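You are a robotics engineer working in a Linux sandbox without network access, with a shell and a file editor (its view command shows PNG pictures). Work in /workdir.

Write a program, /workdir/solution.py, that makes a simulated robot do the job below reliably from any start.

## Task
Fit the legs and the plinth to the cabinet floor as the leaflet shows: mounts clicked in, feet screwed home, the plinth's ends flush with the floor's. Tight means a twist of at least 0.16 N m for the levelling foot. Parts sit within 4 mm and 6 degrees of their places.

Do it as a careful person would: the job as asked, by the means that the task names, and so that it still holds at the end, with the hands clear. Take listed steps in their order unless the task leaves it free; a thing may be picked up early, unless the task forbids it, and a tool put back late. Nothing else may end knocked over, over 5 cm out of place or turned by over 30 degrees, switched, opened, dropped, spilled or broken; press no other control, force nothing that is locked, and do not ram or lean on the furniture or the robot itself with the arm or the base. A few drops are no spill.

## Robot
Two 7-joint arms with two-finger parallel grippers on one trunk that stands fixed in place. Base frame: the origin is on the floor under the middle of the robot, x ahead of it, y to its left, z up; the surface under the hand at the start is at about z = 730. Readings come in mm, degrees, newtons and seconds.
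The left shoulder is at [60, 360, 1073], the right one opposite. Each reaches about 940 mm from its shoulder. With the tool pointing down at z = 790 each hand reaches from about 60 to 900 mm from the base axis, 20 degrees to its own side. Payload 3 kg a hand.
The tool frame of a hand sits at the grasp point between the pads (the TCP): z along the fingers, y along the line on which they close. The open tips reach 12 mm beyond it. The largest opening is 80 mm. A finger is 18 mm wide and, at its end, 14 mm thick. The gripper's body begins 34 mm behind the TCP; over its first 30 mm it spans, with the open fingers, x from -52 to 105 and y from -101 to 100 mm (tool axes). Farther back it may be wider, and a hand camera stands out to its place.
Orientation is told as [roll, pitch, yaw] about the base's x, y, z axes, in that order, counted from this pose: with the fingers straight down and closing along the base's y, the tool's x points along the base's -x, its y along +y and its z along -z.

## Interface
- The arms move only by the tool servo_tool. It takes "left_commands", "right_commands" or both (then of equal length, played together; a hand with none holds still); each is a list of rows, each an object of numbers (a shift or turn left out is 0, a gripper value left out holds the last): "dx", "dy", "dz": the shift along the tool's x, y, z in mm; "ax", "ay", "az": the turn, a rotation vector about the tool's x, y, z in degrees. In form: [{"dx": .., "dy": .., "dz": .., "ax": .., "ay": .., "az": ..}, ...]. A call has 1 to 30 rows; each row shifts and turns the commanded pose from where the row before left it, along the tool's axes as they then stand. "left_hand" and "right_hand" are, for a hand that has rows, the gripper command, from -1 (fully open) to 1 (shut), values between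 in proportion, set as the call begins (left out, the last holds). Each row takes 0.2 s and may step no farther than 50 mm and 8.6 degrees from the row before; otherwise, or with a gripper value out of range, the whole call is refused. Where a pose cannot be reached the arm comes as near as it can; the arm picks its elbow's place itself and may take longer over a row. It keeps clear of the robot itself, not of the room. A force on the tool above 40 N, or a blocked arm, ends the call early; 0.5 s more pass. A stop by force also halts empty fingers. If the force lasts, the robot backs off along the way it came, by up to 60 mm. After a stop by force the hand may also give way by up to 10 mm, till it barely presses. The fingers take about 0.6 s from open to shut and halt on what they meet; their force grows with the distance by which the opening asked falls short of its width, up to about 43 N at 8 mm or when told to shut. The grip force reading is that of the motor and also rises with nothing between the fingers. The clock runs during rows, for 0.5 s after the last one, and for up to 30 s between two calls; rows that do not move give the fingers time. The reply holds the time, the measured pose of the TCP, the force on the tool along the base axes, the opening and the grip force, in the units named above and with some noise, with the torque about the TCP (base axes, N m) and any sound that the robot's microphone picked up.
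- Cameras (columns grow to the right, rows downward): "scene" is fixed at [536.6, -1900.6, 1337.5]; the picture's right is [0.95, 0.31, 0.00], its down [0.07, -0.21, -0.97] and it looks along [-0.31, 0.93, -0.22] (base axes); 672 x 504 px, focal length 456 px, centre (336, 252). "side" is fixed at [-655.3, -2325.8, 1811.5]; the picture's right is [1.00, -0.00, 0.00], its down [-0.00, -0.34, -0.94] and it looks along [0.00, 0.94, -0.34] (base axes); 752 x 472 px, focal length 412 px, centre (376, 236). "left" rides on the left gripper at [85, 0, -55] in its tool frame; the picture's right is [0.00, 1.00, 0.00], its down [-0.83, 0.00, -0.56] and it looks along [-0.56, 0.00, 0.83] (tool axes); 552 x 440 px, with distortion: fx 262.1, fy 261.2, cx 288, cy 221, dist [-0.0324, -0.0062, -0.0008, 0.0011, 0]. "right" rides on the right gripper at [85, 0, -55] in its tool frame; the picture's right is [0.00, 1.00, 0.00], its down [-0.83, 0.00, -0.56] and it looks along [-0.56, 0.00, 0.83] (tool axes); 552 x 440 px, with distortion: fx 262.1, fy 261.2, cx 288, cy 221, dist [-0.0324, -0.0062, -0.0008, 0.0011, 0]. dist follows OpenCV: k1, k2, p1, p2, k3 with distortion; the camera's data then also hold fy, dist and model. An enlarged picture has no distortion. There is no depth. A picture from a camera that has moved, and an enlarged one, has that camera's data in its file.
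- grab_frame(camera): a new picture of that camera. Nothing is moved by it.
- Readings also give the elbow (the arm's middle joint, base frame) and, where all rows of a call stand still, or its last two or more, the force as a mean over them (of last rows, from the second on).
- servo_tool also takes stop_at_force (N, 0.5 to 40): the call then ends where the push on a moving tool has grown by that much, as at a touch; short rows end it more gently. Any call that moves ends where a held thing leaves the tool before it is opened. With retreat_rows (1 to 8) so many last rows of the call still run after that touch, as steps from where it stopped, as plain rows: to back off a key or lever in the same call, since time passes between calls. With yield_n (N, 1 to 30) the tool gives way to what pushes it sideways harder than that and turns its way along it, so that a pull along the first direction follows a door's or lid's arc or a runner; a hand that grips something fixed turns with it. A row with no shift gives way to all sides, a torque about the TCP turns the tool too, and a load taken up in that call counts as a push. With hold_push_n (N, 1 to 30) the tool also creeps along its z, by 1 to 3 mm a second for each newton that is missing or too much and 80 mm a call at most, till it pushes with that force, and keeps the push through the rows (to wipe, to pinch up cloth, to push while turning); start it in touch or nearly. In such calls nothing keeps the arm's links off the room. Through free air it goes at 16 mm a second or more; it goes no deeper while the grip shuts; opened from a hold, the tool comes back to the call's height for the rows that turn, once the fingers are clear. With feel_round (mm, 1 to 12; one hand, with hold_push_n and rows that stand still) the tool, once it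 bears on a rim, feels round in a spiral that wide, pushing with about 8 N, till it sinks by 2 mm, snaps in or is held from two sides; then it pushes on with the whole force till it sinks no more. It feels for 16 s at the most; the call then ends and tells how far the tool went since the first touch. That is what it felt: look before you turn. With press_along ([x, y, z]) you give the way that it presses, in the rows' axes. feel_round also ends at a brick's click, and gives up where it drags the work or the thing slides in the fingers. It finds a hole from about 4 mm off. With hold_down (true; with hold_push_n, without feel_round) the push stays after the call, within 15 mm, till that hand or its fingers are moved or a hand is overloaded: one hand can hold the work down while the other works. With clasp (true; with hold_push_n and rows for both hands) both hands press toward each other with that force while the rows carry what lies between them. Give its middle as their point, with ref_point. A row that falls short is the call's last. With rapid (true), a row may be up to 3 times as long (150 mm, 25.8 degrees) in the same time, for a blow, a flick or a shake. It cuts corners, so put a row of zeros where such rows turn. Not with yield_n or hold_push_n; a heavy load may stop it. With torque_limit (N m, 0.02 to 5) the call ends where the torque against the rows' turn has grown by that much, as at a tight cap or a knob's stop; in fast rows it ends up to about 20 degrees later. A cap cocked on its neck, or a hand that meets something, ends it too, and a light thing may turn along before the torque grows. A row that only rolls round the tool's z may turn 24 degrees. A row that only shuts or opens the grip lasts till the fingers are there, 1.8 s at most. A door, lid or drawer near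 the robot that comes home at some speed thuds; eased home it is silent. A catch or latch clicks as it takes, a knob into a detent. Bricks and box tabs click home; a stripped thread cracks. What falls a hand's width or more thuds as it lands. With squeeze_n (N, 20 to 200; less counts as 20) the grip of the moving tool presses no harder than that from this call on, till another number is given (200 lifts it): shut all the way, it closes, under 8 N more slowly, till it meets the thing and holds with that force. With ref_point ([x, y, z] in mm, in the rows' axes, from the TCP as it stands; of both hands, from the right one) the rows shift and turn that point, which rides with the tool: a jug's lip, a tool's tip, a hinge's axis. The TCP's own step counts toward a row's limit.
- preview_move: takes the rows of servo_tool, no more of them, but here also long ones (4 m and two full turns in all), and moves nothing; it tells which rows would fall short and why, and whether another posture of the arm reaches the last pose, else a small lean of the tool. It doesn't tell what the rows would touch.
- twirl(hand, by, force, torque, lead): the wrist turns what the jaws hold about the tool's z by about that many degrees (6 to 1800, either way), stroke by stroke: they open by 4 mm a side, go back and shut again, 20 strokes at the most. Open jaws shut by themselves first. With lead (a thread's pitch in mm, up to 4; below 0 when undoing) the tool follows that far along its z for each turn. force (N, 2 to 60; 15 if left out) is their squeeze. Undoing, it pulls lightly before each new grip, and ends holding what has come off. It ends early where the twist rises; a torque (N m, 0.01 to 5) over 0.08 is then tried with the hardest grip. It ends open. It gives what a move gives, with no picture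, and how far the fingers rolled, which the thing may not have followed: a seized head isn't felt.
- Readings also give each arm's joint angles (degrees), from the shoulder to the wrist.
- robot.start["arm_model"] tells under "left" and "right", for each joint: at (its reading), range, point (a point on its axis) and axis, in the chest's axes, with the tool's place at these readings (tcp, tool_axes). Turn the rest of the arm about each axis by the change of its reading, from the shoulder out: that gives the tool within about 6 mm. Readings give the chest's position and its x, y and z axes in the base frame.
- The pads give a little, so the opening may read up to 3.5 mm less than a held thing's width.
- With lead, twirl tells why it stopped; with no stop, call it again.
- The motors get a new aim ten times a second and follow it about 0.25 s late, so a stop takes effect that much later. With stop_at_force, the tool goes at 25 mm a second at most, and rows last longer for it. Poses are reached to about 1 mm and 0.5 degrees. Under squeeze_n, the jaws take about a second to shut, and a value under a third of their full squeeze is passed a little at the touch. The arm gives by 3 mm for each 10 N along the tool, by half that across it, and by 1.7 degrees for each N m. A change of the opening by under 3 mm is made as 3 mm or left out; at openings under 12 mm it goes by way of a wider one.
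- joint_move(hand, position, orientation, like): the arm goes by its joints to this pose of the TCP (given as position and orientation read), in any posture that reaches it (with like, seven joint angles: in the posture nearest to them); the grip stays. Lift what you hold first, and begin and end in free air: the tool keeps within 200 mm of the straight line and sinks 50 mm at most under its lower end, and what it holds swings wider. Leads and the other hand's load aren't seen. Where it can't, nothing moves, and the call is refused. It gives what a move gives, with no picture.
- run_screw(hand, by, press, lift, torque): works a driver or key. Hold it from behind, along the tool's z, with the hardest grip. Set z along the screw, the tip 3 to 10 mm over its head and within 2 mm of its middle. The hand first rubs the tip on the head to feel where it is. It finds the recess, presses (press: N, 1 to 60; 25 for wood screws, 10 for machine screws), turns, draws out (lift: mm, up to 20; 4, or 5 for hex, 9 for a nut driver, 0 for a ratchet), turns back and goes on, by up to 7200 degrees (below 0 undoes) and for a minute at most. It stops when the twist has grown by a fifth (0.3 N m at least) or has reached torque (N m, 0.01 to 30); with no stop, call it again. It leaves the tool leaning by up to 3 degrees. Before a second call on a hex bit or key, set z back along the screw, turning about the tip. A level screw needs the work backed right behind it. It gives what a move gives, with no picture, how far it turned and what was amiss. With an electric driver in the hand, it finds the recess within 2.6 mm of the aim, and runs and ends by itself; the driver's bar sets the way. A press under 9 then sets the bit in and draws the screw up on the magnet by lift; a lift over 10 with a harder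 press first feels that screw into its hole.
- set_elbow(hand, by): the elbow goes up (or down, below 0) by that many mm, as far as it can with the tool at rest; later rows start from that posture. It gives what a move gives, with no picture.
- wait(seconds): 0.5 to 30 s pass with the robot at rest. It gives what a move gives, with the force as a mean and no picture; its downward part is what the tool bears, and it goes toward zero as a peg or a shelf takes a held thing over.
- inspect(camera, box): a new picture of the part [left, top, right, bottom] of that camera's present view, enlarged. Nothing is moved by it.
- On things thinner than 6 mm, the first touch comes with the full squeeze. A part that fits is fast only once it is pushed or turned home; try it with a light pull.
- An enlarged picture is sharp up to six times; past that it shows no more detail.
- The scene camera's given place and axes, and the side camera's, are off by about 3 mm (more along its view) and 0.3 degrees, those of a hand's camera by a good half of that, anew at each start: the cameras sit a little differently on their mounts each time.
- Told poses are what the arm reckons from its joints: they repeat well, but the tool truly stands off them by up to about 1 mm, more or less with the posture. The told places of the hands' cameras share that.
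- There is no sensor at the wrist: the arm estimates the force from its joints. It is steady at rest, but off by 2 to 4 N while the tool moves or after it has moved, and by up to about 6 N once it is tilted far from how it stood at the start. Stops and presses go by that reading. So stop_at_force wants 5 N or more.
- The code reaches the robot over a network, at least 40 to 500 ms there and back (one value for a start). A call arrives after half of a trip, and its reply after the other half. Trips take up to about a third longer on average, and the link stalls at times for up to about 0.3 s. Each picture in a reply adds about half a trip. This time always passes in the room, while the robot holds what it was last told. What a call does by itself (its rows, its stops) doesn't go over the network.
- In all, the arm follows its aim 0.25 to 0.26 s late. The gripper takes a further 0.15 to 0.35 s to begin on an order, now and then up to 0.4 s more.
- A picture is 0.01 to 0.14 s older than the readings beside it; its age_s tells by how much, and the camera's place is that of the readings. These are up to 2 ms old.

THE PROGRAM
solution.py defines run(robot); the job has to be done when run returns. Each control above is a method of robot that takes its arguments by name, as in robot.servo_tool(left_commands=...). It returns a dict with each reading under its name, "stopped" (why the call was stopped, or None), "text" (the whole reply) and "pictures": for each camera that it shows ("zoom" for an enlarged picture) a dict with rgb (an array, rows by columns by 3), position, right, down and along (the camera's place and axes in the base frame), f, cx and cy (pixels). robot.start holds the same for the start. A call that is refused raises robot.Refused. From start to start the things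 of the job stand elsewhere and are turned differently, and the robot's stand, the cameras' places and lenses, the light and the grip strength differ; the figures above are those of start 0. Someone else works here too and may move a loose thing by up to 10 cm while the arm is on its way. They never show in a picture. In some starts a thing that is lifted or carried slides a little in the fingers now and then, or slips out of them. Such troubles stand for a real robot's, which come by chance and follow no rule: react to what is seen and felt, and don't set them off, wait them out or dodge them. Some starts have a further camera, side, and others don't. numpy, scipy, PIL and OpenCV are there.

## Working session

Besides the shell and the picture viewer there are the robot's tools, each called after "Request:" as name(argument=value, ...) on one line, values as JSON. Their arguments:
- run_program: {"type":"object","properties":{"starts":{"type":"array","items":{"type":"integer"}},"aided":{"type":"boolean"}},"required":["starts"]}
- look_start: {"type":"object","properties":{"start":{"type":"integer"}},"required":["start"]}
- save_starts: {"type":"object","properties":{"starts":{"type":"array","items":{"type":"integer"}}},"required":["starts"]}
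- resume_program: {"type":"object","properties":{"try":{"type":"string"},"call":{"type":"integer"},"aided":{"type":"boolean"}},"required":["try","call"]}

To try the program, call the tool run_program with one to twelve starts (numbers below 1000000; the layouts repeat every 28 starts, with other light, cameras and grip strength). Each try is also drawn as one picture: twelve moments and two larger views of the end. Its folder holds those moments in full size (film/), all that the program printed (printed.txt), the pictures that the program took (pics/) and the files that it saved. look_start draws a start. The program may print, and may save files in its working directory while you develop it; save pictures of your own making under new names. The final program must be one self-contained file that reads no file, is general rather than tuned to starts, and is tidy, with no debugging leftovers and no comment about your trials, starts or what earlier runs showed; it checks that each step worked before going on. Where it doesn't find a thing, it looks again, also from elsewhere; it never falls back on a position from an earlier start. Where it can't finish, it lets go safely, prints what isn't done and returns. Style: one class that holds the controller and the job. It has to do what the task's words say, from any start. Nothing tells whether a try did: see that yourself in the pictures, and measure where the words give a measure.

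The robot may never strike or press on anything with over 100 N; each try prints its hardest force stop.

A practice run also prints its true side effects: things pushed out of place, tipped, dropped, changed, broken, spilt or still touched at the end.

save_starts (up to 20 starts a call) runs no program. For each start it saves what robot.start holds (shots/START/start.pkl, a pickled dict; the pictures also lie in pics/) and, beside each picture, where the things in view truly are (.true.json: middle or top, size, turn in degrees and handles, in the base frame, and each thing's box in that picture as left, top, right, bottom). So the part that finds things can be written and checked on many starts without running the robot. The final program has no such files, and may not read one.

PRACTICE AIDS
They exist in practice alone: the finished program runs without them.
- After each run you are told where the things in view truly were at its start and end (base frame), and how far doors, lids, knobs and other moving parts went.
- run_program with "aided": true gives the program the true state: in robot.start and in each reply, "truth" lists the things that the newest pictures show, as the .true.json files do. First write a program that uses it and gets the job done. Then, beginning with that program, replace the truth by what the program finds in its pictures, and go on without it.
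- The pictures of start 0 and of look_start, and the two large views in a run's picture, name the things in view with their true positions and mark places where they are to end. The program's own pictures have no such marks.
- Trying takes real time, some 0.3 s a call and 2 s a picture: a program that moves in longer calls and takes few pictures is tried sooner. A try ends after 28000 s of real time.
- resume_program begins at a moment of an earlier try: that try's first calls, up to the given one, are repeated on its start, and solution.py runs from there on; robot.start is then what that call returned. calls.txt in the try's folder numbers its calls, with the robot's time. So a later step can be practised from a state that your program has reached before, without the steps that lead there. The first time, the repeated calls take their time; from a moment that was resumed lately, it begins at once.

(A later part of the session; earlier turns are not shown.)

Request:
run_program(starts=[28,32,33,36,38,39,44,45,51,56,57,70])

```text
start 28: the program ran to its end; ended at 1535 s after 620 calls; force stops 0; side effects: none; picture: runs/049_start28/film.png
truly, at the start (base frame, mm): cabinet leg middle [787.0, -51.0, 769.0], turned -41.0 degrees; cabinet leg middle [831.0, 137.0, 769.0], turned 18.0 degrees; cabinet leg middle [634.0, -33.0, 769.0], turned 106.0 degrees; cabinet leg middle [891.0, -49.0, 769.0], turned -10.0 degrees; plinth clip middle [471.0, 469.0, 747.0], turned -102.0 degrees; plinth clip middle [392.0, 269.0, 747.0], turned 45.0 degrees; plinth board middle [727.0, 181.0, 778.0], turned -90.0 degrees; leg mount middle [577.0, 581.0, 747.0], turned -27.0 degrees; levelling foot middle [876.0, -165.0, 744.0], turned 160.0 degrees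; leg mount middle [403.0, 183.0, 747.0], turned 175.0 degrees; levelling foot middle [357.0, -243.0, 744.0], turned 48.0 degrees; leg mount middle [399.0, 384.0, 747.0], turned -74.0 degrees; levelling foot middle [528.0, -266.0, 744.0], turned -128.0 degrees; leg mount middle [688.0, 608.0, 747.0], turned 121.0 degrees; levelling foot middle [419.0, -105.0, 744.0], turned 150.0 degrees; leg board middle [611.0, -125.0, 740.0], turned -90.0 degrees
truly, at the end (base frame, mm): cabinet leg middle [546.0, 37.0, 798.0], turned -2.0 degrees; cabinet leg middle [546.0, 262.0, 798.0], turned -1.0 degrees; cabinet leg middle [641.0, 38.0, 798.0], turned -179.0 degrees; cabinet leg middle [641.0, 262.0, 798.0], turned -179.0 degrees; plinth clip middle [533.0, 261.0, 776.0], turned -90.0 degrees; plinth clip middle [532.0, 37.0, 776.0], turned -90.0 degrees; plinth board middle [509.0, 149.0, 804.0], turned -90.0 degrees; leg mount middle [547.0, 37.0, 763.0], turned -90.0 degrees; levelling foot middle [546.0, 37.0, 838.0], turned -133.0 degrees; leg mount middle [642.0, 261.0, 763.0], turned -90.0 degrees; levelling foot middle [546.0, 262.0, 838.0], turned 83.0 degrees; leg mount middle [642.0, 37.0, 763.0], turned -90.0 degrees; levelling foot middle [641.0, 262.0, 838.0], turned -133.0 degrees; leg mount middle [547.0, 261.0, 763.0], turned 90.0 degrees; levelling foot middle [641.0, 38.0, 838.0], turned 150.0 degrees; leg board middle [611.0, -125.0, 740.0], turned -90.0 degrees
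[1535] Done.

start 32: the program ran to its end; ended at 1831 s after 870 calls; force stops 0; side effects: none; picture: runs/049_start32/film.png
truly, at the start (base frame, mm): cabinet leg middle [802.0, -275.0, 769.0], turned 165.0 degrees; cabinet leg middle [446.0, -296.0, 769.0], turned 44.0 degrees; cabinet leg middle [803.0, -134.0, 769.0], turned -175.0 degrees; cabinet leg middle [535.0, -515.0, 769.0], turned -79.0 degrees; plinth clip middle [427.0, 298.0, 747.0], turned 167.0 degrees; plinth clip middle [411.0, 146.0, 747.0], turned -109.0 degrees; plinth board middle [717.0, -71.0, 778.0], turned -92.0 degrees; leg mount middle [550.0, 329.0, 747.0], turned -46.0 degrees; levelling foot middle [409.0, -142.0, 744.0], turned 150.0 degrees; leg mount middle [662.0, 334.0, 747.0], turned -77.0 degrees; levelling foot middle [846.0, -339.0, 744.0], turned 63.0 degrees; leg mount middle [842.0, -45.0, 747.0], turned 91.0 degrees; levelling foot middle [738.0, -542.0, 744.0], turned -52.0 degrees; leg mount middle [523.0, 172.0, 747.0], turned 38.0 degrees; levelling foot middle [366.0, -279.0, 744.0], turned -6.0 degrees; leg board middle [611.0, -375.0, 740.0], turned -90.0 degrees
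truly, at the end (base frame, mm): cabinet leg middle [641.0, -212.0, 798.0], turned -180.0 degrees; cabinet leg middle [546.0, 11.0, 798.0], turned 90.0 degrees; cabinet leg middle [546.0, -212.0, 798.0], turned -92.0 degrees; cabinet leg middle [641.0, 12.0, 798.0], turned 0.0 degrees; plinth clip middle [533.0, -212.0, 776.0], turned -90.0 degrees; plinth clip middle [533.0, 12.0, 776.0], turned -90.0 degrees; plinth board middle [510.0, -100.0, 804.0], turned -90.0 degrees; leg mount middle [546.0, -212.0, 763.0], turned -90.0 degrees; levelling foot middle [641.0, -212.0, 838.0], turned 150.0 degrees; leg mount middle [546.0, 12.0, 763.0], turned -90.0 degrees; levelling foot middle [546.0, -212.0, 838.0], turned 94.0 degrees; leg mount middle [641.0, -212.0, 763.0], turned 90.0 degrees; levelling foot middle [546.0, 11.0, 838.0], turned -163.0 degrees; leg mount middle [641.0, 12.0, 763.0], turned -90.0 degrees; levelling foot middle [641.0, 12.0, 838.0], turned 16.0 degrees; cabinet floor middle [586.0, -100.0, 747.0], turned -90.0 degrees
truly, parts that move: way bar (green end pushed in: it drives in; red: o slides from -5 (shut) to 5 (open) mm: 5 at the start, 5 to 5 on the way, 5 at the end
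[1831] Done.

start 33: the program ran to its end; ended at 1568 s after 680 calls; force stops 0; side effects: none; picture: runs/049_start33/film.png
truly, at the start (base frame, mm): cabinet leg middle [651.0, 15.0, 775.0], turned -90.0 degrees; cabinet leg middle [592.0, -214.0, 769.0], turned -99.0 degrees; cabinet leg middle [877.0, 37.0, 769.0], turned 60.0 degrees; cabinet leg middle [913.0, 160.0, 769.0], turned -178.0 degrees; plinth clip middle [412.0, 522.0, 747.0], turned 90.0 degrees; plinth clip middle [389.0, 283.0, 747.0], turned 37.0 degrees; plinth board middle [719.0, 274.0, 778.0], turned -88.0 degrees; leg mount middle [672.0, 656.0, 747.0], turned 7.0 degrees; levelling foot middle [400.0, 203.0, 744.0], turned 86.0 degrees; leg mount middle [826.0, 227.0, 747.0], turned 55.0 degrees; levelling foot middle [462.0, 40.0, 746.0], turned 62.0 degrees; leg mount middle [593.0, 652.0, 747.0], turned 179.0 degrees; levelling foot middle [527.0, -174.0, 744.0], turned 125.0 degrees; leg mount middle [515.0, 482.0, 747.0], turned -23.0 degrees; levelling foot middle [761.0, -112.0, 746.0], turned 133.0 degrees; cabinet floor middle [586.0, 250.0, 747.0], turned -90.0 degrees
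truly, at the end (base frame, mm): cabinet leg middle [642.0, 138.0, 798.0], turned -89.0 degrees; cabinet leg middle [546.0, 362.0, 798.0], turned 1.0 degrees; cabinet leg middle [642.0, 362.0, 798.0], turned 91.0 degrees; cabinet leg middle [546.0, 138.0, 798.0], turned -178.0 degrees; plinth clip middle [533.0, 137.0, 776.0], turned -89.0 degrees; plinth clip middle [533.0, 362.0, 776.0], turned -90.0 degrees; plinth board middle [509.0, 247.0, 804.0], turned -90.0 degrees; leg mount middle [642.0, 138.0, 763.0], turned 90.0 degrees; levelling foot middle [642.0, 362.0, 838.0], turned 89.0 degrees; leg mount middle [547.0, 362.0, 763.0], turned 90.0 degrees; levelling foot middle [546.0, 138.0, 838.0], turned 2.0 degrees; leg mount middle [642.0, 362.0, 763.0], turned -90.0 degrees; levelling foot middle [642.0, 138.0, 838.0], turned 129.0 degrees; leg mount middle [547.0, 138.0, 763.0], turned -89.0 degrees; levelling foot middle [546.0, 362.0, 838.0], turned 93.0 degrees; leg board middle [611.0, -25.0, 740.0], turned -90.0 degrees
[1568] Done.

start 36: the program ran to its end; ended at 1370 s after 605 calls; force stops 0; side effects: none; picture: runs/049_start36/film.png
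truly, at the start (base frame, mm): cabinet leg middle [410.0, -221.0, 769.0], turned 95.0 degrees; cabinet leg middle [644.0, -330.0, 769.0], turned 116.0 degrees; cabinet leg middle [725.0, -329.0, 769.0], turned 15.0 degrees; cabinet leg middle [497.0, -187.0, 769.0], turned -17.0 degrees; plinth clip middle [559.0, 503.0, 747.0], turned 119.0 degrees; plinth clip middle [442.0, 319.0, 747.0], turned -6.0 degrees; plinth board middle [762.0, 111.0, 778.0], turned -90.0 degrees; leg mount middle [574.0, 299.0, 747.0], turned -57.0 degrees; levelling foot middle [354.0, -22.0, 744.0], turned 152.0 degrees; leg mount middle [372.0, 293.0, 747.0], turned 174.0 degrees; levelling foot middle [883.0, 40.0, 744.0], turned 7.0 degrees; leg mount middle [725.0, 533.0, 747.0], turned -107.0 degrees; levelling foot middle [431.0, 131.0, 744.0], turned -79.0 degrees; leg mount middle [768.0, 333.0, 754.0], turned -84.0 degrees; levelling foot middle [878.0, -108.0, 744.0], turned -38.0 degrees; leg board middle [661.0, -175.0, 740.0], turned -90.0 degrees
truly, at the end (base frame, mm): cabinet leg middle [692.0, 212.0, 798.0], turned -89.0 degrees; cabinet leg middle [596.0, -12.0, 798.0], turned 91.0 degrees; cabinet leg middle [596.0, 212.0, 798.0], turned -2.0 degrees; cabinet leg middle [691.0, -12.0, 798.0], turned 1.0 degrees; plinth clip middle [583.0, -12.0, 776.0], turned -90.0 degrees; plinth clip middle [583.0, 212.0, 776.0], turned -90.0 degrees; plinth board middle [559.0, 100.0, 804.0], turned -90.0 degrees; leg mount middle [596.0, -12.0, 763.0], turned -90.0 degrees; levelling foot middle [691.0, -12.0, 838.0], turned 162.0 degrees; leg mount middle [691.0, -12.0, 763.0], turned 90.0 degrees; levelling foot middle [596.0, 212.0, 838.0], turned -172.0 degrees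; leg mount middle [692.0, 212.0, 763.0], turned -90.0 degrees; levelling foot middle [692.0, 212.0, 838.0], turned -75.0 degrees; leg mount middle [597.0, 212.0, 763.0], turned -90.0 degrees; levelling foot middle [596.0, -12.0, 838.0], turned 132.0 degrees; leg board middle [661.0, -175.0, 740.0], turned -90.0 degrees
[1370] Done.

start 38: the program ran to its end; ended at 1694 s after 712 calls; force stops 0; side effects: none; picture: runs/049_start38/film.png
truly, at the start (base frame, mm): cabinet leg middle [821.0, -9.0, 769.0], turned 105.0 degrees; cabinet leg middle [426.0, -39.0, 769.0], turned 147.0 degrees; cabinet leg middle [828.0, -74.0, 769.0], turned 91.0 degrees; cabinet leg middle [782.0, -281.0, 769.0], turned -89.0 degrees; plinth clip middle [506.0, 391.0, 747.0], turned -58.0 degrees; plinth clip middle [402.0, 196.0, 747.0], turned 137.0 degrees; plinth board middle [716.0, 35.0, 778.0], turned -90.0 degrees; leg mount middle [615.0, 489.0, 747.0], turned -173.0 degrees; levelling foot middle [800.0, -153.0, 744.0], turned 174.0 degrees; leg mount middle [616.0, 279.0, 754.0], turned -99.0 degrees; levelling foot middle [771.0, -365.0, 744.0], turned 168.0 degrees; leg mount middle [713.0, 463.0, 747.0], turned 112.0 degrees; levelling foot middle [584.0, -389.0, 744.0], turned 123.0 degrees; leg mount middle [847.0, 82.0, 747.0], turned 118.0 degrees; levelling foot middle [401.0, -243.0, 744.0], turned 95.0 degrees; leg board middle [611.0, -225.0, 740.0], turned -90.0 degrees
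truly, at the end (base frame, mm): cabinet leg middle [546.0, 162.0, 798.0], turned 179.0 degrees; cabinet leg middle [641.0, -62.0, 798.0], turned -179.0 degrees; cabinet leg middle [546.0, -62.0, 798.0], turned -179.0 degrees; cabinet leg middle [641.0, 162.0, 798.0], turned 1.0 degrees; plinth clip middle [533.0, -62.0, 776.0], turned -90.0 degrees; plinth clip middle [533.0, 162.0, 776.0], turned -90.0 degrees; plinth board middle [509.0, 50.0, 804.0], turned -90.0 degrees; leg mount middle [546.0, 162.0, 763.0], turned -90.0 degrees; levelling foot middle [546.0, -62.0, 838.0], turned -174.0 degrees; leg mount middle [641.0, 162.0, 763.0], turned -90.0 degrees; levelling foot middle [641.0, 162.0, 838.0], turned -139.0 degrees; leg mount middle [641.0, -62.0, 763.0], turned 90.0 degrees; levelling foot middle [641.0, -62.0, 838.0], turned 172.0 degrees; leg mount middle [546.0, -62.0, 763.0], turned 90.0 degrees; levelling foot middle [546.0, 162.0, 838.0], turned 144.0 degrees; electric cross screwdriver middle [591.0, 714.0, 889.0], turned 0.0 degrees
[1694] Done.

start 39: the program ran to its end; ended at 1603 s after 771 calls; force stops 0; side effects: none; picture: runs/049_start39/film.png
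truly, at the start (base frame, mm): cabinet leg middle [782.0, -442.0, 769.0], turned -28.0 degrees; cabinet leg middle [369.0, -227.0, 769.0], turned 16.0 degrees; cabinet leg middle [432.0, -121.0, 769.0], turned -119.0 degrees; cabinet leg middle [889.0, -284.0, 769.0], turned -149.0 degrees; plinth clip middle [495.0, 366.0, 747.0], turned 61.0 degrees; plinth clip middle [446.0, 252.0, 747.0], turned 59.0 degrees; plinth board middle [714.0, 24.0, 778.0], turned -90.0 degrees; leg mount middle [607.0, 444.0, 747.0], turned 109.0 degrees; levelling foot middle [393.0, 40.0, 744.0], turned 52.0 degrees; leg mount middle [536.0, 242.0, 747.0], turned -152.0 degrees; levelling foot middle [551.0, -423.0, 744.0], turned 94.0 degrees; leg mount middle [729.0, 328.0, 754.0], turned -90.0 degrees; levelling foot middle [694.0, -393.0, 744.0], turned 169.0 degrees; leg mount middle [310.0, 227.0, 747.0], turned 116.0 degrees; levelling foot middle [870.0, -39.0, 744.0], turned -117.0 degrees; plinth holder middle [714.0, 24.0, 741.0], turned -90.0 degrees
truly, at the end (base frame, mm): cabinet leg middle [641.0, -112.0, 798.0], turned 0.0 degrees; cabinet leg middle [546.0, -112.0, 798.0], turned 2.0 degrees; cabinet leg middle [641.0, 112.0, 798.0], turned -90.0 degrees; cabinet leg middle [546.0, 112.0, 798.0], turned -88.0 degrees; plinth clip middle [533.0, 112.0, 776.0], turned -90.0 degrees; plinth clip middle [533.0, -112.0, 776.0], turned -90.0 degrees; plinth board middle [509.0, 0.0, 804.0], turned -90.0 degrees; levelling foot middle [641.0, -112.0, 838.0], turned 45.0 degrees; leg mount middle [641.0, -112.0, 763.0], turned 90.0 degrees; levelling foot middle [546.0, -112.0, 838.0], turned 138.0 degrees; leg mount middle [642.0, 112.0, 763.0], turned -90.0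 degrees; levelling foot middle [641.0, 112.0, 838.0], turned 174.0 degrees; leg mount middle [546.0, -112.0, 763.0], turned 90.0 degrees; levelling foot middle [546.0, 112.0, 838.0], turned -122.0 degrees; leg board middle [611.0, -275.0, 740.0], turned -90.0 degrees; electric cross screwdriver middle [591.0, 664.0, 889.0], turned 0.0 degrees
[1602] Done.

start 44: the program ran to its end; ended at 1704 s after 816 calls; force stops 0; side effects: none; picture: runs/049_start44/film.png
truly, at the start (base frame, mm): cabinet leg middle [428.0, -245.0, 769.0], turned -33.0 degrees; cabinet leg middle [684.0, -276.0, 769.0], turned 95.0 degrees; cabinet leg middle [858.0, 71.0, 769.0], turned 82.0 degrees; cabinet leg middle [784.0, -255.0, 769.0], turned 86.0 degrees; plinth clip middle [509.0, 537.0, 747.0], turned 139.0 degrees; plinth clip middle [709.0, 584.0, 747.0], turned -39.0 degrees; plinth board middle [726.0, 180.0, 778.0], turned -83.0 degrees; leg mount middle [301.0, 354.0, 747.0], turned 169.0 degrees; levelling foot middle [470.0, -172.0, 746.0], turned 169.0 degrees; leg mount middle [440.0, 297.0, 747.0], turned 101.0 degrees; levelling foot middle [375.0, 177.0, 744.0], turned 145.0 degrees; leg mount middle [703.0, 479.0, 754.0], turned -90.0 degrees; levelling foot middle [894.0, -110.0, 744.0], turned -60.0 degrees; leg mount middle [479.0, 414.0, 747.0], turned -70.0 degrees; levelling foot middle [540.0, -281.0, 744.0], turned -38.0 degrees; cabinet floor middle [586.0, 150.0, 747.0], turned -90.0 degrees
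truly, at the end (base frame, mm): cabinet leg middle [546.0, 262.0, 798.0], turned -178.0 degrees; cabinet leg middle [546.0, 38.0, 798.0], turned -179.0 degrees; cabinet leg middle [642.0, 262.0, 798.0], turned 92.0 degrees; cabinet leg middle [642.0, 38.0, 798.0], turned -180.0 degrees; plinth clip middle [533.0, 38.0, 776.0], turned -90.0 degrees; plinth clip middle [533.0, 262.0, 776.0], turned -90.0 degrees; plinth board middle [509.0, 150.0, 805.0], turned -90.0 degrees; leg mount middle [641.0, 262.0, 763.0], turned -90.0 degrees; levelling foot middle [546.0, 38.0, 838.0], turned -58.0 degrees; leg mount middle [641.0, 38.0, 763.0], turned 90.0 degrees; levelling foot middle [546.0, 262.0, 838.0], turned -40.0 degrees; levelling foot middle [642.0, 262.0, 838.0], turned 107.0 degrees; leg mount middle [546.0, 38.0, 763.0], turned -90.0 degrees; levelling foot middle [642.0, 38.0, 838.0], turned -6.0 degrees; leg board middle [621.0, -110.0, 740.0], turned -87.0 degrees; cabinet floor middle [586.0, 150.0, 747.0], turned -90.0 degrees
[1704] Done.

start 45: the program ran to its end; ended at 1418 s after 677 calls; force stops 0; side effects: none; picture: runs/049_start45/film.png
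truly, at the start (base frame, mm): cabinet leg middle [789.0, -121.0, 769.0], turned -94.0 degrees; cabinet leg middle [615.0, -368.0, 769.0], turned 144.0 degrees; cabinet leg middle [371.0, -110.0, 769.0], turned -94.0 degrees; cabinet leg middle [886.0, -163.0, 769.0], turned 16.0 degrees; plinth clip middle [298.0, 325.0, 747.0], turned 37.0 degrees; plinth clip middle [445.0, 223.0, 747.0], turned -98.0 degrees; plinth board middle [746.0, 57.0, 778.0], turned -90.0 degrees; leg mount middle [650.0, 498.0, 747.0], turned -92.0 degrees; levelling foot middle [424.0, 103.0, 744.0], turned 56.0 degrees; leg mount middle [625.0, 278.0, 754.0], turned -91.0 degrees; levelling foot middle [787.0, -355.0, 744.0], turned -71.0 degrees; leg mount middle [711.0, 364.0, 754.0], turned -91.0 degrees; levelling foot middle [866.0, 105.0, 744.0], turned -32.0 degrees; leg mount middle [387.0, 356.0, 747.0], turned -92.0 degrees; levelling foot middle [825.0, -271.0, 744.0], turned -161.0 degrees; leg board middle [611.0, -225.0, 740.0], turned -90.0 degrees
truly, at the end (base frame, mm): cabinet leg middle [642.0, 162.0, 798.0], turned 0.0 degrees; cabinet leg middle [641.0, -62.0, 798.0], turned -179.0 degrees; cabinet leg middle [546.0, -62.0, 798.0], turned -91.0 degrees; cabinet leg middle [546.0, 162.0, 798.0], turned 91.0 degrees; plinth clip middle [533.0, 162.0, 776.0], turned -90.0 degrees; plinth clip middle [533.0, -62.0, 776.0], turned -90.0 degrees; plinth board middle [509.0, 50.0, 804.0], turned -90.0 degrees; leg mount middle [547.0, 162.0, 763.0], turned -90.0 degrees; levelling foot middle [641.0, -62.0, 838.0], turned 53.0 degrees; leg mount middle [546.0, -62.0, 763.0], turned -90.0 degrees; levelling foot middle [546.0, 162.0, 838.0], turned -35.0 degrees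; leg mount middle [642.0, 162.0, 763.0], turned -90.0 degrees; levelling foot middle [642.0, 162.0, 838.0], turned 162.0 degrees; leg mount middle [641.0, -62.0, 763.0], turned -90.0 degrees; levelling foot middle [546.0, -62.0, 838.0], turned -156.0 degrees; leg board middle [611.0, -225.0, 740.0], turned -90.0 degrees
truly, parts that move: way bar (green end pushed in: it drives in; red: o slides from -5 (shut) to 5 (open) mm: 5 at the start, 5 to 5 on the way, 5 at the end
[1418] Done.

start 51: the program ran to its end; ended at 1602 s after 658 calls; force stops 0; side effects: none; picture: runs/049_start51/film.png
truly, at the start (base frame, mm): cabinet leg middle [798.0, -194.0, 769.0], turned 5.0 degrees; cabinet leg middle [784.0, -362.0, 769.0], turned 9.0 degrees; cabinet leg middle [843.0, -131.0, 769.0], turned -177.0 degrees; cabinet leg middle [882.0, -39.0, 769.0], turned -104.0 degrees; plinth clip middle [410.0, 323.0, 747.0], turned 136.0 degrees; plinth clip middle [486.0, 230.0, 747.0], turned 2.0 degrees; plinth board middle [762.0, 22.0, 778.0], turned -92.0 degrees; leg mount middle [505.0, 433.0, 747.0], turned 74.0 degrees; levelling foot middle [446.0, -117.0, 744.0], turned -56.0 degrees; leg mount middle [387.0, -30.0, 747.0], turned 59.0 degrees; levelling foot middle [455.0, -412.0, 744.0], turned 49.0 degrees; leg mount middle [587.0, 458.0, 747.0], turned 10.0 degrees; levelling foot middle [584.0, -379.0, 744.0], turned 119.0 degrees; leg mount middle [690.0, 443.0, 747.0], turned -104.0 degrees; levelling foot middle [402.0, -219.0, 744.0], turned -9.0 degrees; leg board middle [611.0, -275.0, 740.0], turned -90.0 degrees
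truly, at the end (base frame, mm): cabinet leg middle [642.0, -112.0, 798.0], turned 92.0 degrees; cabinet leg middle [642.0, 112.0, 798.0], turned 90.0 degrees; cabinet leg middle [546.0, 112.0, 798.0], turned -179.0 degrees; cabinet leg middle [547.0, -112.0, 798.0], turned 90.0 degrees; plinth clip middle [533.0, 112.0, 776.0], turned -90.0 degrees; plinth clip middle [533.0, -112.0, 776.0], turned -90.0 degrees; plinth board middle [509.0, -1.0, 805.0], turned -90.0 degrees; leg mount middle [642.0, 112.0, 763.0], turned 90.0 degrees; levelling foot middle [642.0, -112.0, 838.0], turned -48.0 degrees; leg mount middle [546.0, -112.0, 763.0], turned 90.0 degrees; levelling foot middle [547.0, -112.0, 838.0], turned 91.0 degrees; leg mount middle [641.0, -112.0, 763.0], turned 90.0 degrees; levelling foot middle [642.0, 112.0, 838.0], turned 113.0 degrees; levelling foot middle [546.0, 112.0, 838.0], turned -2.0 degrees; leg board middle [611.0, -275.0, 740.0], turned -90.0 degrees; electric cross screwdriver middle [591.0, 664.0, 889.0], turned 0.0 degrees
truly, parts that move: electric cross screwdriver shaft turns from 0 (shut) to 360 (open) degrees: 0 at the start, 0 to 0 on the way, 0 at the end
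[1602] Done.

start 56: the program ran to its end; ended at 1413 s after 665 calls; force stops 0; side effects: none; picture: runs/049_start56/film.png
truly, at the start (base frame, mm): cabinet leg middle [787.0, -51.0, 769.0], turned -41.0 degrees; cabinet leg middle [831.0, 137.0, 769.0], turned 18.0 degrees; cabinet leg middle [634.0, -33.0, 769.0], turned 106.0 degrees; cabinet leg middle [891.0, -49.0, 769.0], turned -10.0 degrees; plinth clip middle [471.0, 469.0, 747.0], turned -102.0 degrees; plinth clip middle [392.0, 269.0, 747.0], turned 45.0 degrees; plinth board middle [727.0, 181.0, 778.0], turned -90.0 degrees; leg mount middle [577.0, 581.0, 747.0], turned -27.0 degrees; levelling foot middle [876.0, -165.0, 744.0], turned 160.0 degrees; leg mount middle [403.0, 183.0, 747.0], turned 175.0 degrees; levelling foot middle [357.0, -243.0, 744.0], turned 48.0 degrees; leg mount middle [399.0, 384.0, 747.0], turned -74.0 degrees; levelling foot middle [528.0, -266.0, 744.0], turned -128.0 degrees; leg mount middle [688.0, 608.0, 747.0], turned 121.0 degrees; levelling foot middle [419.0, -105.0, 744.0], turned 150.0 degrees; cabinet floor middle [586.0, 150.0, 747.0], turned -90.0 degrees
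truly, at the end (base frame, mm): cabinet leg middle [547.0, 37.0, 798.0], turned -2.0 degrees; cabinet leg middle [547.0, 261.0, 798.0], turned 1.0 degrees; cabinet leg middle [641.0, 37.0, 798.0], turned -179.0 degrees; cabinet leg middle [642.0, 261.0, 798.0], turned 180.0 degrees; plinth clip middle [533.0, 261.0, 776.0], turned -90.0 degrees; plinth clip middle [533.0, 37.0, 776.0], turned -90.0 degrees; plinth board middle [509.0, 150.0, 804.0], turned -90.0 degrees; leg mount middle [547.0, 37.0, 763.0], turned -90.0 degrees; levelling foot middle [547.0, 37.0, 838.0], turned -160.0 degrees; leg mount middle [642.0, 261.0, 763.0], turned -90.0 degrees; levelling foot middle [547.0, 261.0, 838.0], turned 92.0 degrees; leg mount middle [642.0, 37.0, 763.0], turned -90.0 degrees; levelling foot middle [642.0, 261.0, 838.0], turned -116.0 degrees; leg mount middle [547.0, 261.0, 763.0], turned 90.0 degrees; levelling foot middle [641.0, 37.0, 838.0], turned 150.0 degrees; leg board middle [611.0, -125.0, 740.0], turned -90.0 degrees
[1413] Done.

start 57: the program ran to its end; ended at 1709 s after 866 calls; force stops 0; side effects: none; picture: runs/049_start57/film.png
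truly, at the start (base frame, mm): cabinet leg middle [775.0, -479.0, 769.0], turned 139.0 degrees; cabinet leg middle [438.0, -285.0, 769.0], turned 27.0 degrees; cabinet leg middle [542.0, -320.0, 769.0], turned 35.0 degrees; cabinet leg middle [921.0, -235.0, 769.0], turned -113.0 degrees; plinth clip middle [499.0, 206.0, 747.0], turned 68.0 degrees; plinth clip middle [486.0, 112.0, 747.0], turned 95.0 degrees; plinth board middle [817.0, -113.0, 778.0], turned -89.0 degrees; leg mount middle [739.0, 228.0, 754.0], turned -91.0 degrees; levelling foot middle [596.0, -505.0, 744.0], turned -37.0 degrees; leg mount middle [684.0, 98.0, 748.0], turned 110.0 degrees; levelling foot middle [517.0, -111.0, 744.0], turned 35.0 degrees; leg mount middle [662.0, 358.0, 747.0], turned -150.0 degrees; levelling foot middle [496.0, -212.0, 744.0], turned 91.0 degrees; leg mount middle [821.0, 138.0, 754.0], turned -91.0 degrees; levelling foot middle [485.0, -428.0, 744.0], turned -102.0 degrees; cabinet floor middle [686.0, -100.0, 747.0], turned -90.0 degrees
truly, at the end (base frame, mm): cabinet leg middle [741.0, -213.0, 798.0], turned -179.0 degrees; cabinet leg middle [646.0, 12.0, 798.0], turned 89.0 degrees; cabinet leg middle [646.0, -212.0, 798.0], turned 88.0 degrees; cabinet leg middle [741.0, 12.0, 798.0], turned -180.0 degrees; plinth clip middle [632.0, -212.0, 776.0], turned -90.0 degrees; plinth clip middle [633.0, 12.0, 776.0], turned -90.0 degrees; plinth board middle [609.0, -100.0, 804.0], turned -90.0 degrees; leg mount middle [647.0, 12.0, 763.0], turned -90.0 degrees; levelling foot middle [741.0, 12.0, 838.0], turned -1.0 degrees; leg mount middle [741.0, -213.0, 763.0], turned -90.0 degrees; levelling foot middle [646.0, -212.0, 838.0], turned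 -80.0 degrees; leg mount middle [742.0, 11.0, 763.0], turned -91.0 degrees; levelling foot middle [741.0, -213.0, 838.0], turned 94.0 degrees; leg mount middle [646.0, -212.0, 763.0], turned -90.0 degrees; levelling foot middle [646.0, 12.0, 838.0], turned 140.0 degrees; cabinet floor middle [686.0, -100.0, 747.0], turned -90.0 degrees
truly, parts that move: way bar (green end pushed in: it drives in; red: o slides from -5 (shut) to 5 (open) mm: 5 at the start, 5 to 5 on the way, 5 at the end
[1710] Done.

start 70: the program ran to its end; ended at 5374 s after 2365 calls; force stops 4, the hardest at 49 N; side effects: none; picture: runs/049_start70/film.png
truly, at the start (base frame, mm): cabinet leg middle [415.0, -342.0, 769.0], turned -85.0 degrees; cabinet leg middle [456.0, -74.0, 769.0], turned 29.0 degrees; cabinet leg middle [725.0, -450.0, 769.0], turned -31.0 degrees; cabinet leg middle [728.0, -227.0, 745.0], turned -89.0 degrees; plinth clip middle [461.0, 299.0, 747.0], turned -163.0 degrees; plinth clip middle [551.0, 156.0, 747.0], turned 120.0 degrees; plinth board middle [785.0, -49.0, 778.0], turned -93.0 degrees; leg mount middle [568.0, 319.0, 747.0], turned -173.0 degrees; levelling foot middle [883.0, -122.0, 744.0], turned 174.0 degrees; leg mount middle [434.0, 204.0, 747.0], turned -152.0 degrees; levelling foot middle [472.0, -267.0, 744.0], turned -38.0 degrees; leg mount middle [633.0, 415.0, 747.0], turned 80.0 degrees; levelling foot middle [492.0, -467.0, 744.0], turned -79.0 degrees; leg mount middle [785.0, 179.0, 754.0], turned -91.0 degrees; levelling foot middle [818.0, -311.0, 746.0], turned 57.0 degrees; cabinet floor middle [636.0, -50.0, 747.0], turned -90.0 degrees
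truly, at the end (base frame, mm): cabinet leg middle [597.0, -162.0, 798.0], turned -91.0 degrees; cabinet leg middle [692.0, 61.0, 798.0], turned 90.0 degrees; cabinet leg middle [692.0, -162.0, 798.0], turned 2.0 degrees; cabinet leg middle [596.0, 62.0, 798.0], turned 92.0 degrees; plinth clip middle [583.0, 62.0, 776.0], turned -90.0 degrees; plinth clip middle [583.0, -162.0, 776.0], turned -90.0 degrees; plinth board middle [559.0, -50.0, 804.0], turned -90.0 degrees; leg mount middle [692.0, 62.0, 763.0], turned -90.0 degrees; levelling foot middle [596.0, 62.0, 838.0], turned 134.0 degrees; leg mount middle [691.0, -162.0, 763.0], turned 90.0 degrees; levelling foot middle [692.0, 61.0, 838.0], turned 0.0 degrees; leg mount middle [596.0, 62.0, 763.0], turned 90.0 degrees; levelling foot middle [692.0, -162.0, 838.0], turned -36.0 degrees; leg mount middle [596.0, -162.0, 763.0], turned -90.0 degrees; levelling foot middle [597.0, -162.0, 838.0], turned 46.0 degrees; cabinet floor middle [636.0, -50.0, 747.0], turned -90.0 degrees
truly, parts that move: way bar (green end pushed in: it drives in; red: o slides from -5 (shut) to 5 (open) mm: 5 at the start, 5 to 5 on the way, 5 at the end
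[5374] Done.
```

```bash
cd /workdir; ls; cp -r dev dev_bak_049; wc -l dev/p*.py; cat dev/lg.sh; grep -c . runs/049_start70/log.txt; grep -n -i "setback" runs/049_start*/log.txt | cut -c1-200
```

```text
dev
dev_bak_032
dev_bak_034
dev_bak_035
dev_bak_041
dev_bak_044
dev_bak_045
dev_bak_048
pics
runs
shots
solution.py
start0
   316 dev/p1_geom.py
    97 dev/p2_models.py
   295 dev/p3_find.py
   183 dev/p4_plan.py
  1114 dev/p5_ctrl.py
   115 dev/p6_plinth.py
    45 dev/p7_work.py
     4 dev/p9_run.py
  2169 total
#!/bin/sh
# lg.sh run t0 t1 : log without survey lines
awk -v a=${2:-0} -v b=${3:-99999} '{t=$0; sub(/^\[ */,"",t); t=t+0; if(t>=a && t<=b) print}' /workdir/runs/$1/log.txt | grep -v "^\[[^]]*\] \(floor\|clip(\|foot(\|leg(\|mount(\)" | sed 's/, /,/g; s/  */ /g' | cut -c1-${4:-130}
705
runs/049_start32/log.txt:230:[ 1023s] Setback: the hand met something: stopped in row 5 (right hand): the held thing left the tool; the commanded pose is now the measured one.
runs/049_start32/log.txt:283:[ 1429s] Setback: the hand has no room to put the foot in place.
runs/049_start38/log.txt:287:[ 1533s] Setback: the plinth didn't go into its clips.
runs/049_start39/log.txt:63:[  318s] Setback: a clip isn't where it was.
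runs/049_start39/log.txt:335:[ 1488s] Setback: the plinth didn't go into its clips.
runs/049_start44/log.txt:45:[  221s] Setback: the mount isn't between the fingers.
runs/049_start44/log.txt:226:[ 1067s] Setback: the hand met something: stopped in row 6 (left hand): the held thing left the tool; the commanded pose is now the measured one.
runs/049_start44/log.txt:257:[ 1311s] Setback: the hand has no room to put the foot in place.
runs/049_start45/log.txt:209:[  850s] Setback: the hand met something: stopped in row 3 (right hand): the held thing left the tool; the commanded pose is now the measured one.
runs/049_start51/log.txt:12:[  106s] Setback: the hand met something: stopped in row 4 (right hand): the held thing left the tool; the commanded pose is now the measured one.
runs/049_start51/log.txt:249:[ 1312s] Setback: the hand met something: stopped in row 5 (right hand): the held thing left the tool; the commanded pose is now the measured one.
runs/049_start57/log.txt:212:[  893s] Setback: the hand met something: stopped in row 7 (right hand): the held thing left the tool; the commanded pose is now the measured one.
runs/049_start57/log.txt:224:[  984s] Setback: the hand met something: stopped in row 5 (right hand): the held thing left the tool; the commanded pose is now the measured one.
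runs/049_start57/log.txt:232:[ 1043s] Setback: the hand met something: stopped in row 5 (left hand): the held thing left the tool; the commanded pose is now the measured one.
runs/049_start57/log.txt:292:[ 1455s] Setback: the hand met something: stopped in row 17 (right hand): the held thing left the tool; the commanded pose is now the measured one.
runs/049_start70/log.txt:97:[  392s] Setback: the clip isn't between the fingers.
runs/049_start70/log.txt:153:[  626s] Setback: the leg isn't between the fingers.
runs/049_start70/log.txt:165:[  730s] Setback: the leg isn't between the fingers.
runs/049_start70/log.txt:176:[  835s] Setback: the leg isn't between the fingers.
runs/049_start70/log.txt:191:[  966s] Setback: the leg isn't between the fingers.
runs/049_start70/log.txt:202:[ 1072s] Setback: the leg isn't between the fingers.
runs/049_start70/log.txt:215:[ 1178s] Setback: the leg isn't between the fingers.
runs/049_start70/log.txt:226:[ 1294s] Setback: the leg isn't between the fingers.
runs/049_start70/log.txt:240:[ 1412s] Setback: the leg isn't between the fingers.
runs/049_start70/log.txt:253:[ 1525s] Setback: the leg isn't between the fingers.
runs/049_start70/log.txt:266:[ 1636s] Setback: the leg isn't between the fingers.
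runs/049_start70/log.txt:279:[ 1749s] Setback: the leg isn't between the fingers.
runs/049_start70/log.txt:292:[ 1864s] Setback: the leg isn't between the fingers.
runs/049_start70/log.txt:305:[ 1978s] Setback: the leg isn't between the fingers.
runs/049_start70/log.txt:318:[ 2089s] Setback: the leg isn't between the fingers.
runs/049_start70/log.txt:332:[ 2200s] Setback: the leg isn't between the fingers.
runs/049_start70/log.txt:345:[ 2311s] Setback: the leg isn't between the fingers.
runs/049_start70/log.txt:358:[ 2425s] Setback: the leg isn't between the fingers.
runs/049_start70/log.txt:371:[ 2537s] Setback: the leg isn't between the fingers.
runs/049_start70/log.txt:387:[ 2661s] Setback: the leg isn't between the fingers.
runs/049_start70/log.txt:398:[ 2775s] Setback: the leg isn't between the fingers.
runs/049_start70/log.txt:412:[ 2898s] Setback: the leg isn't between the fingers.
runs/049_start70/log.txt:424:[ 3009s] Setback: the leg isn't between the fingers.
runs/049_start70/log.txt:437:[ 3124s] Setback: the leg isn't between the fingers.
runs/049_start70/log.txt:450:[ 3243s] Setback: the leg isn't between the fingers.
runs/049_start70/log.txt:543:[ 4039s] Setback: the leg isn't between the fingers.
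runs/049_start70/log.txt:677:[ 5274s] Setback: the hand met something: stopped in row 5 (right hand): the held thing left the tool; the commanded pose is now the measured one.
```

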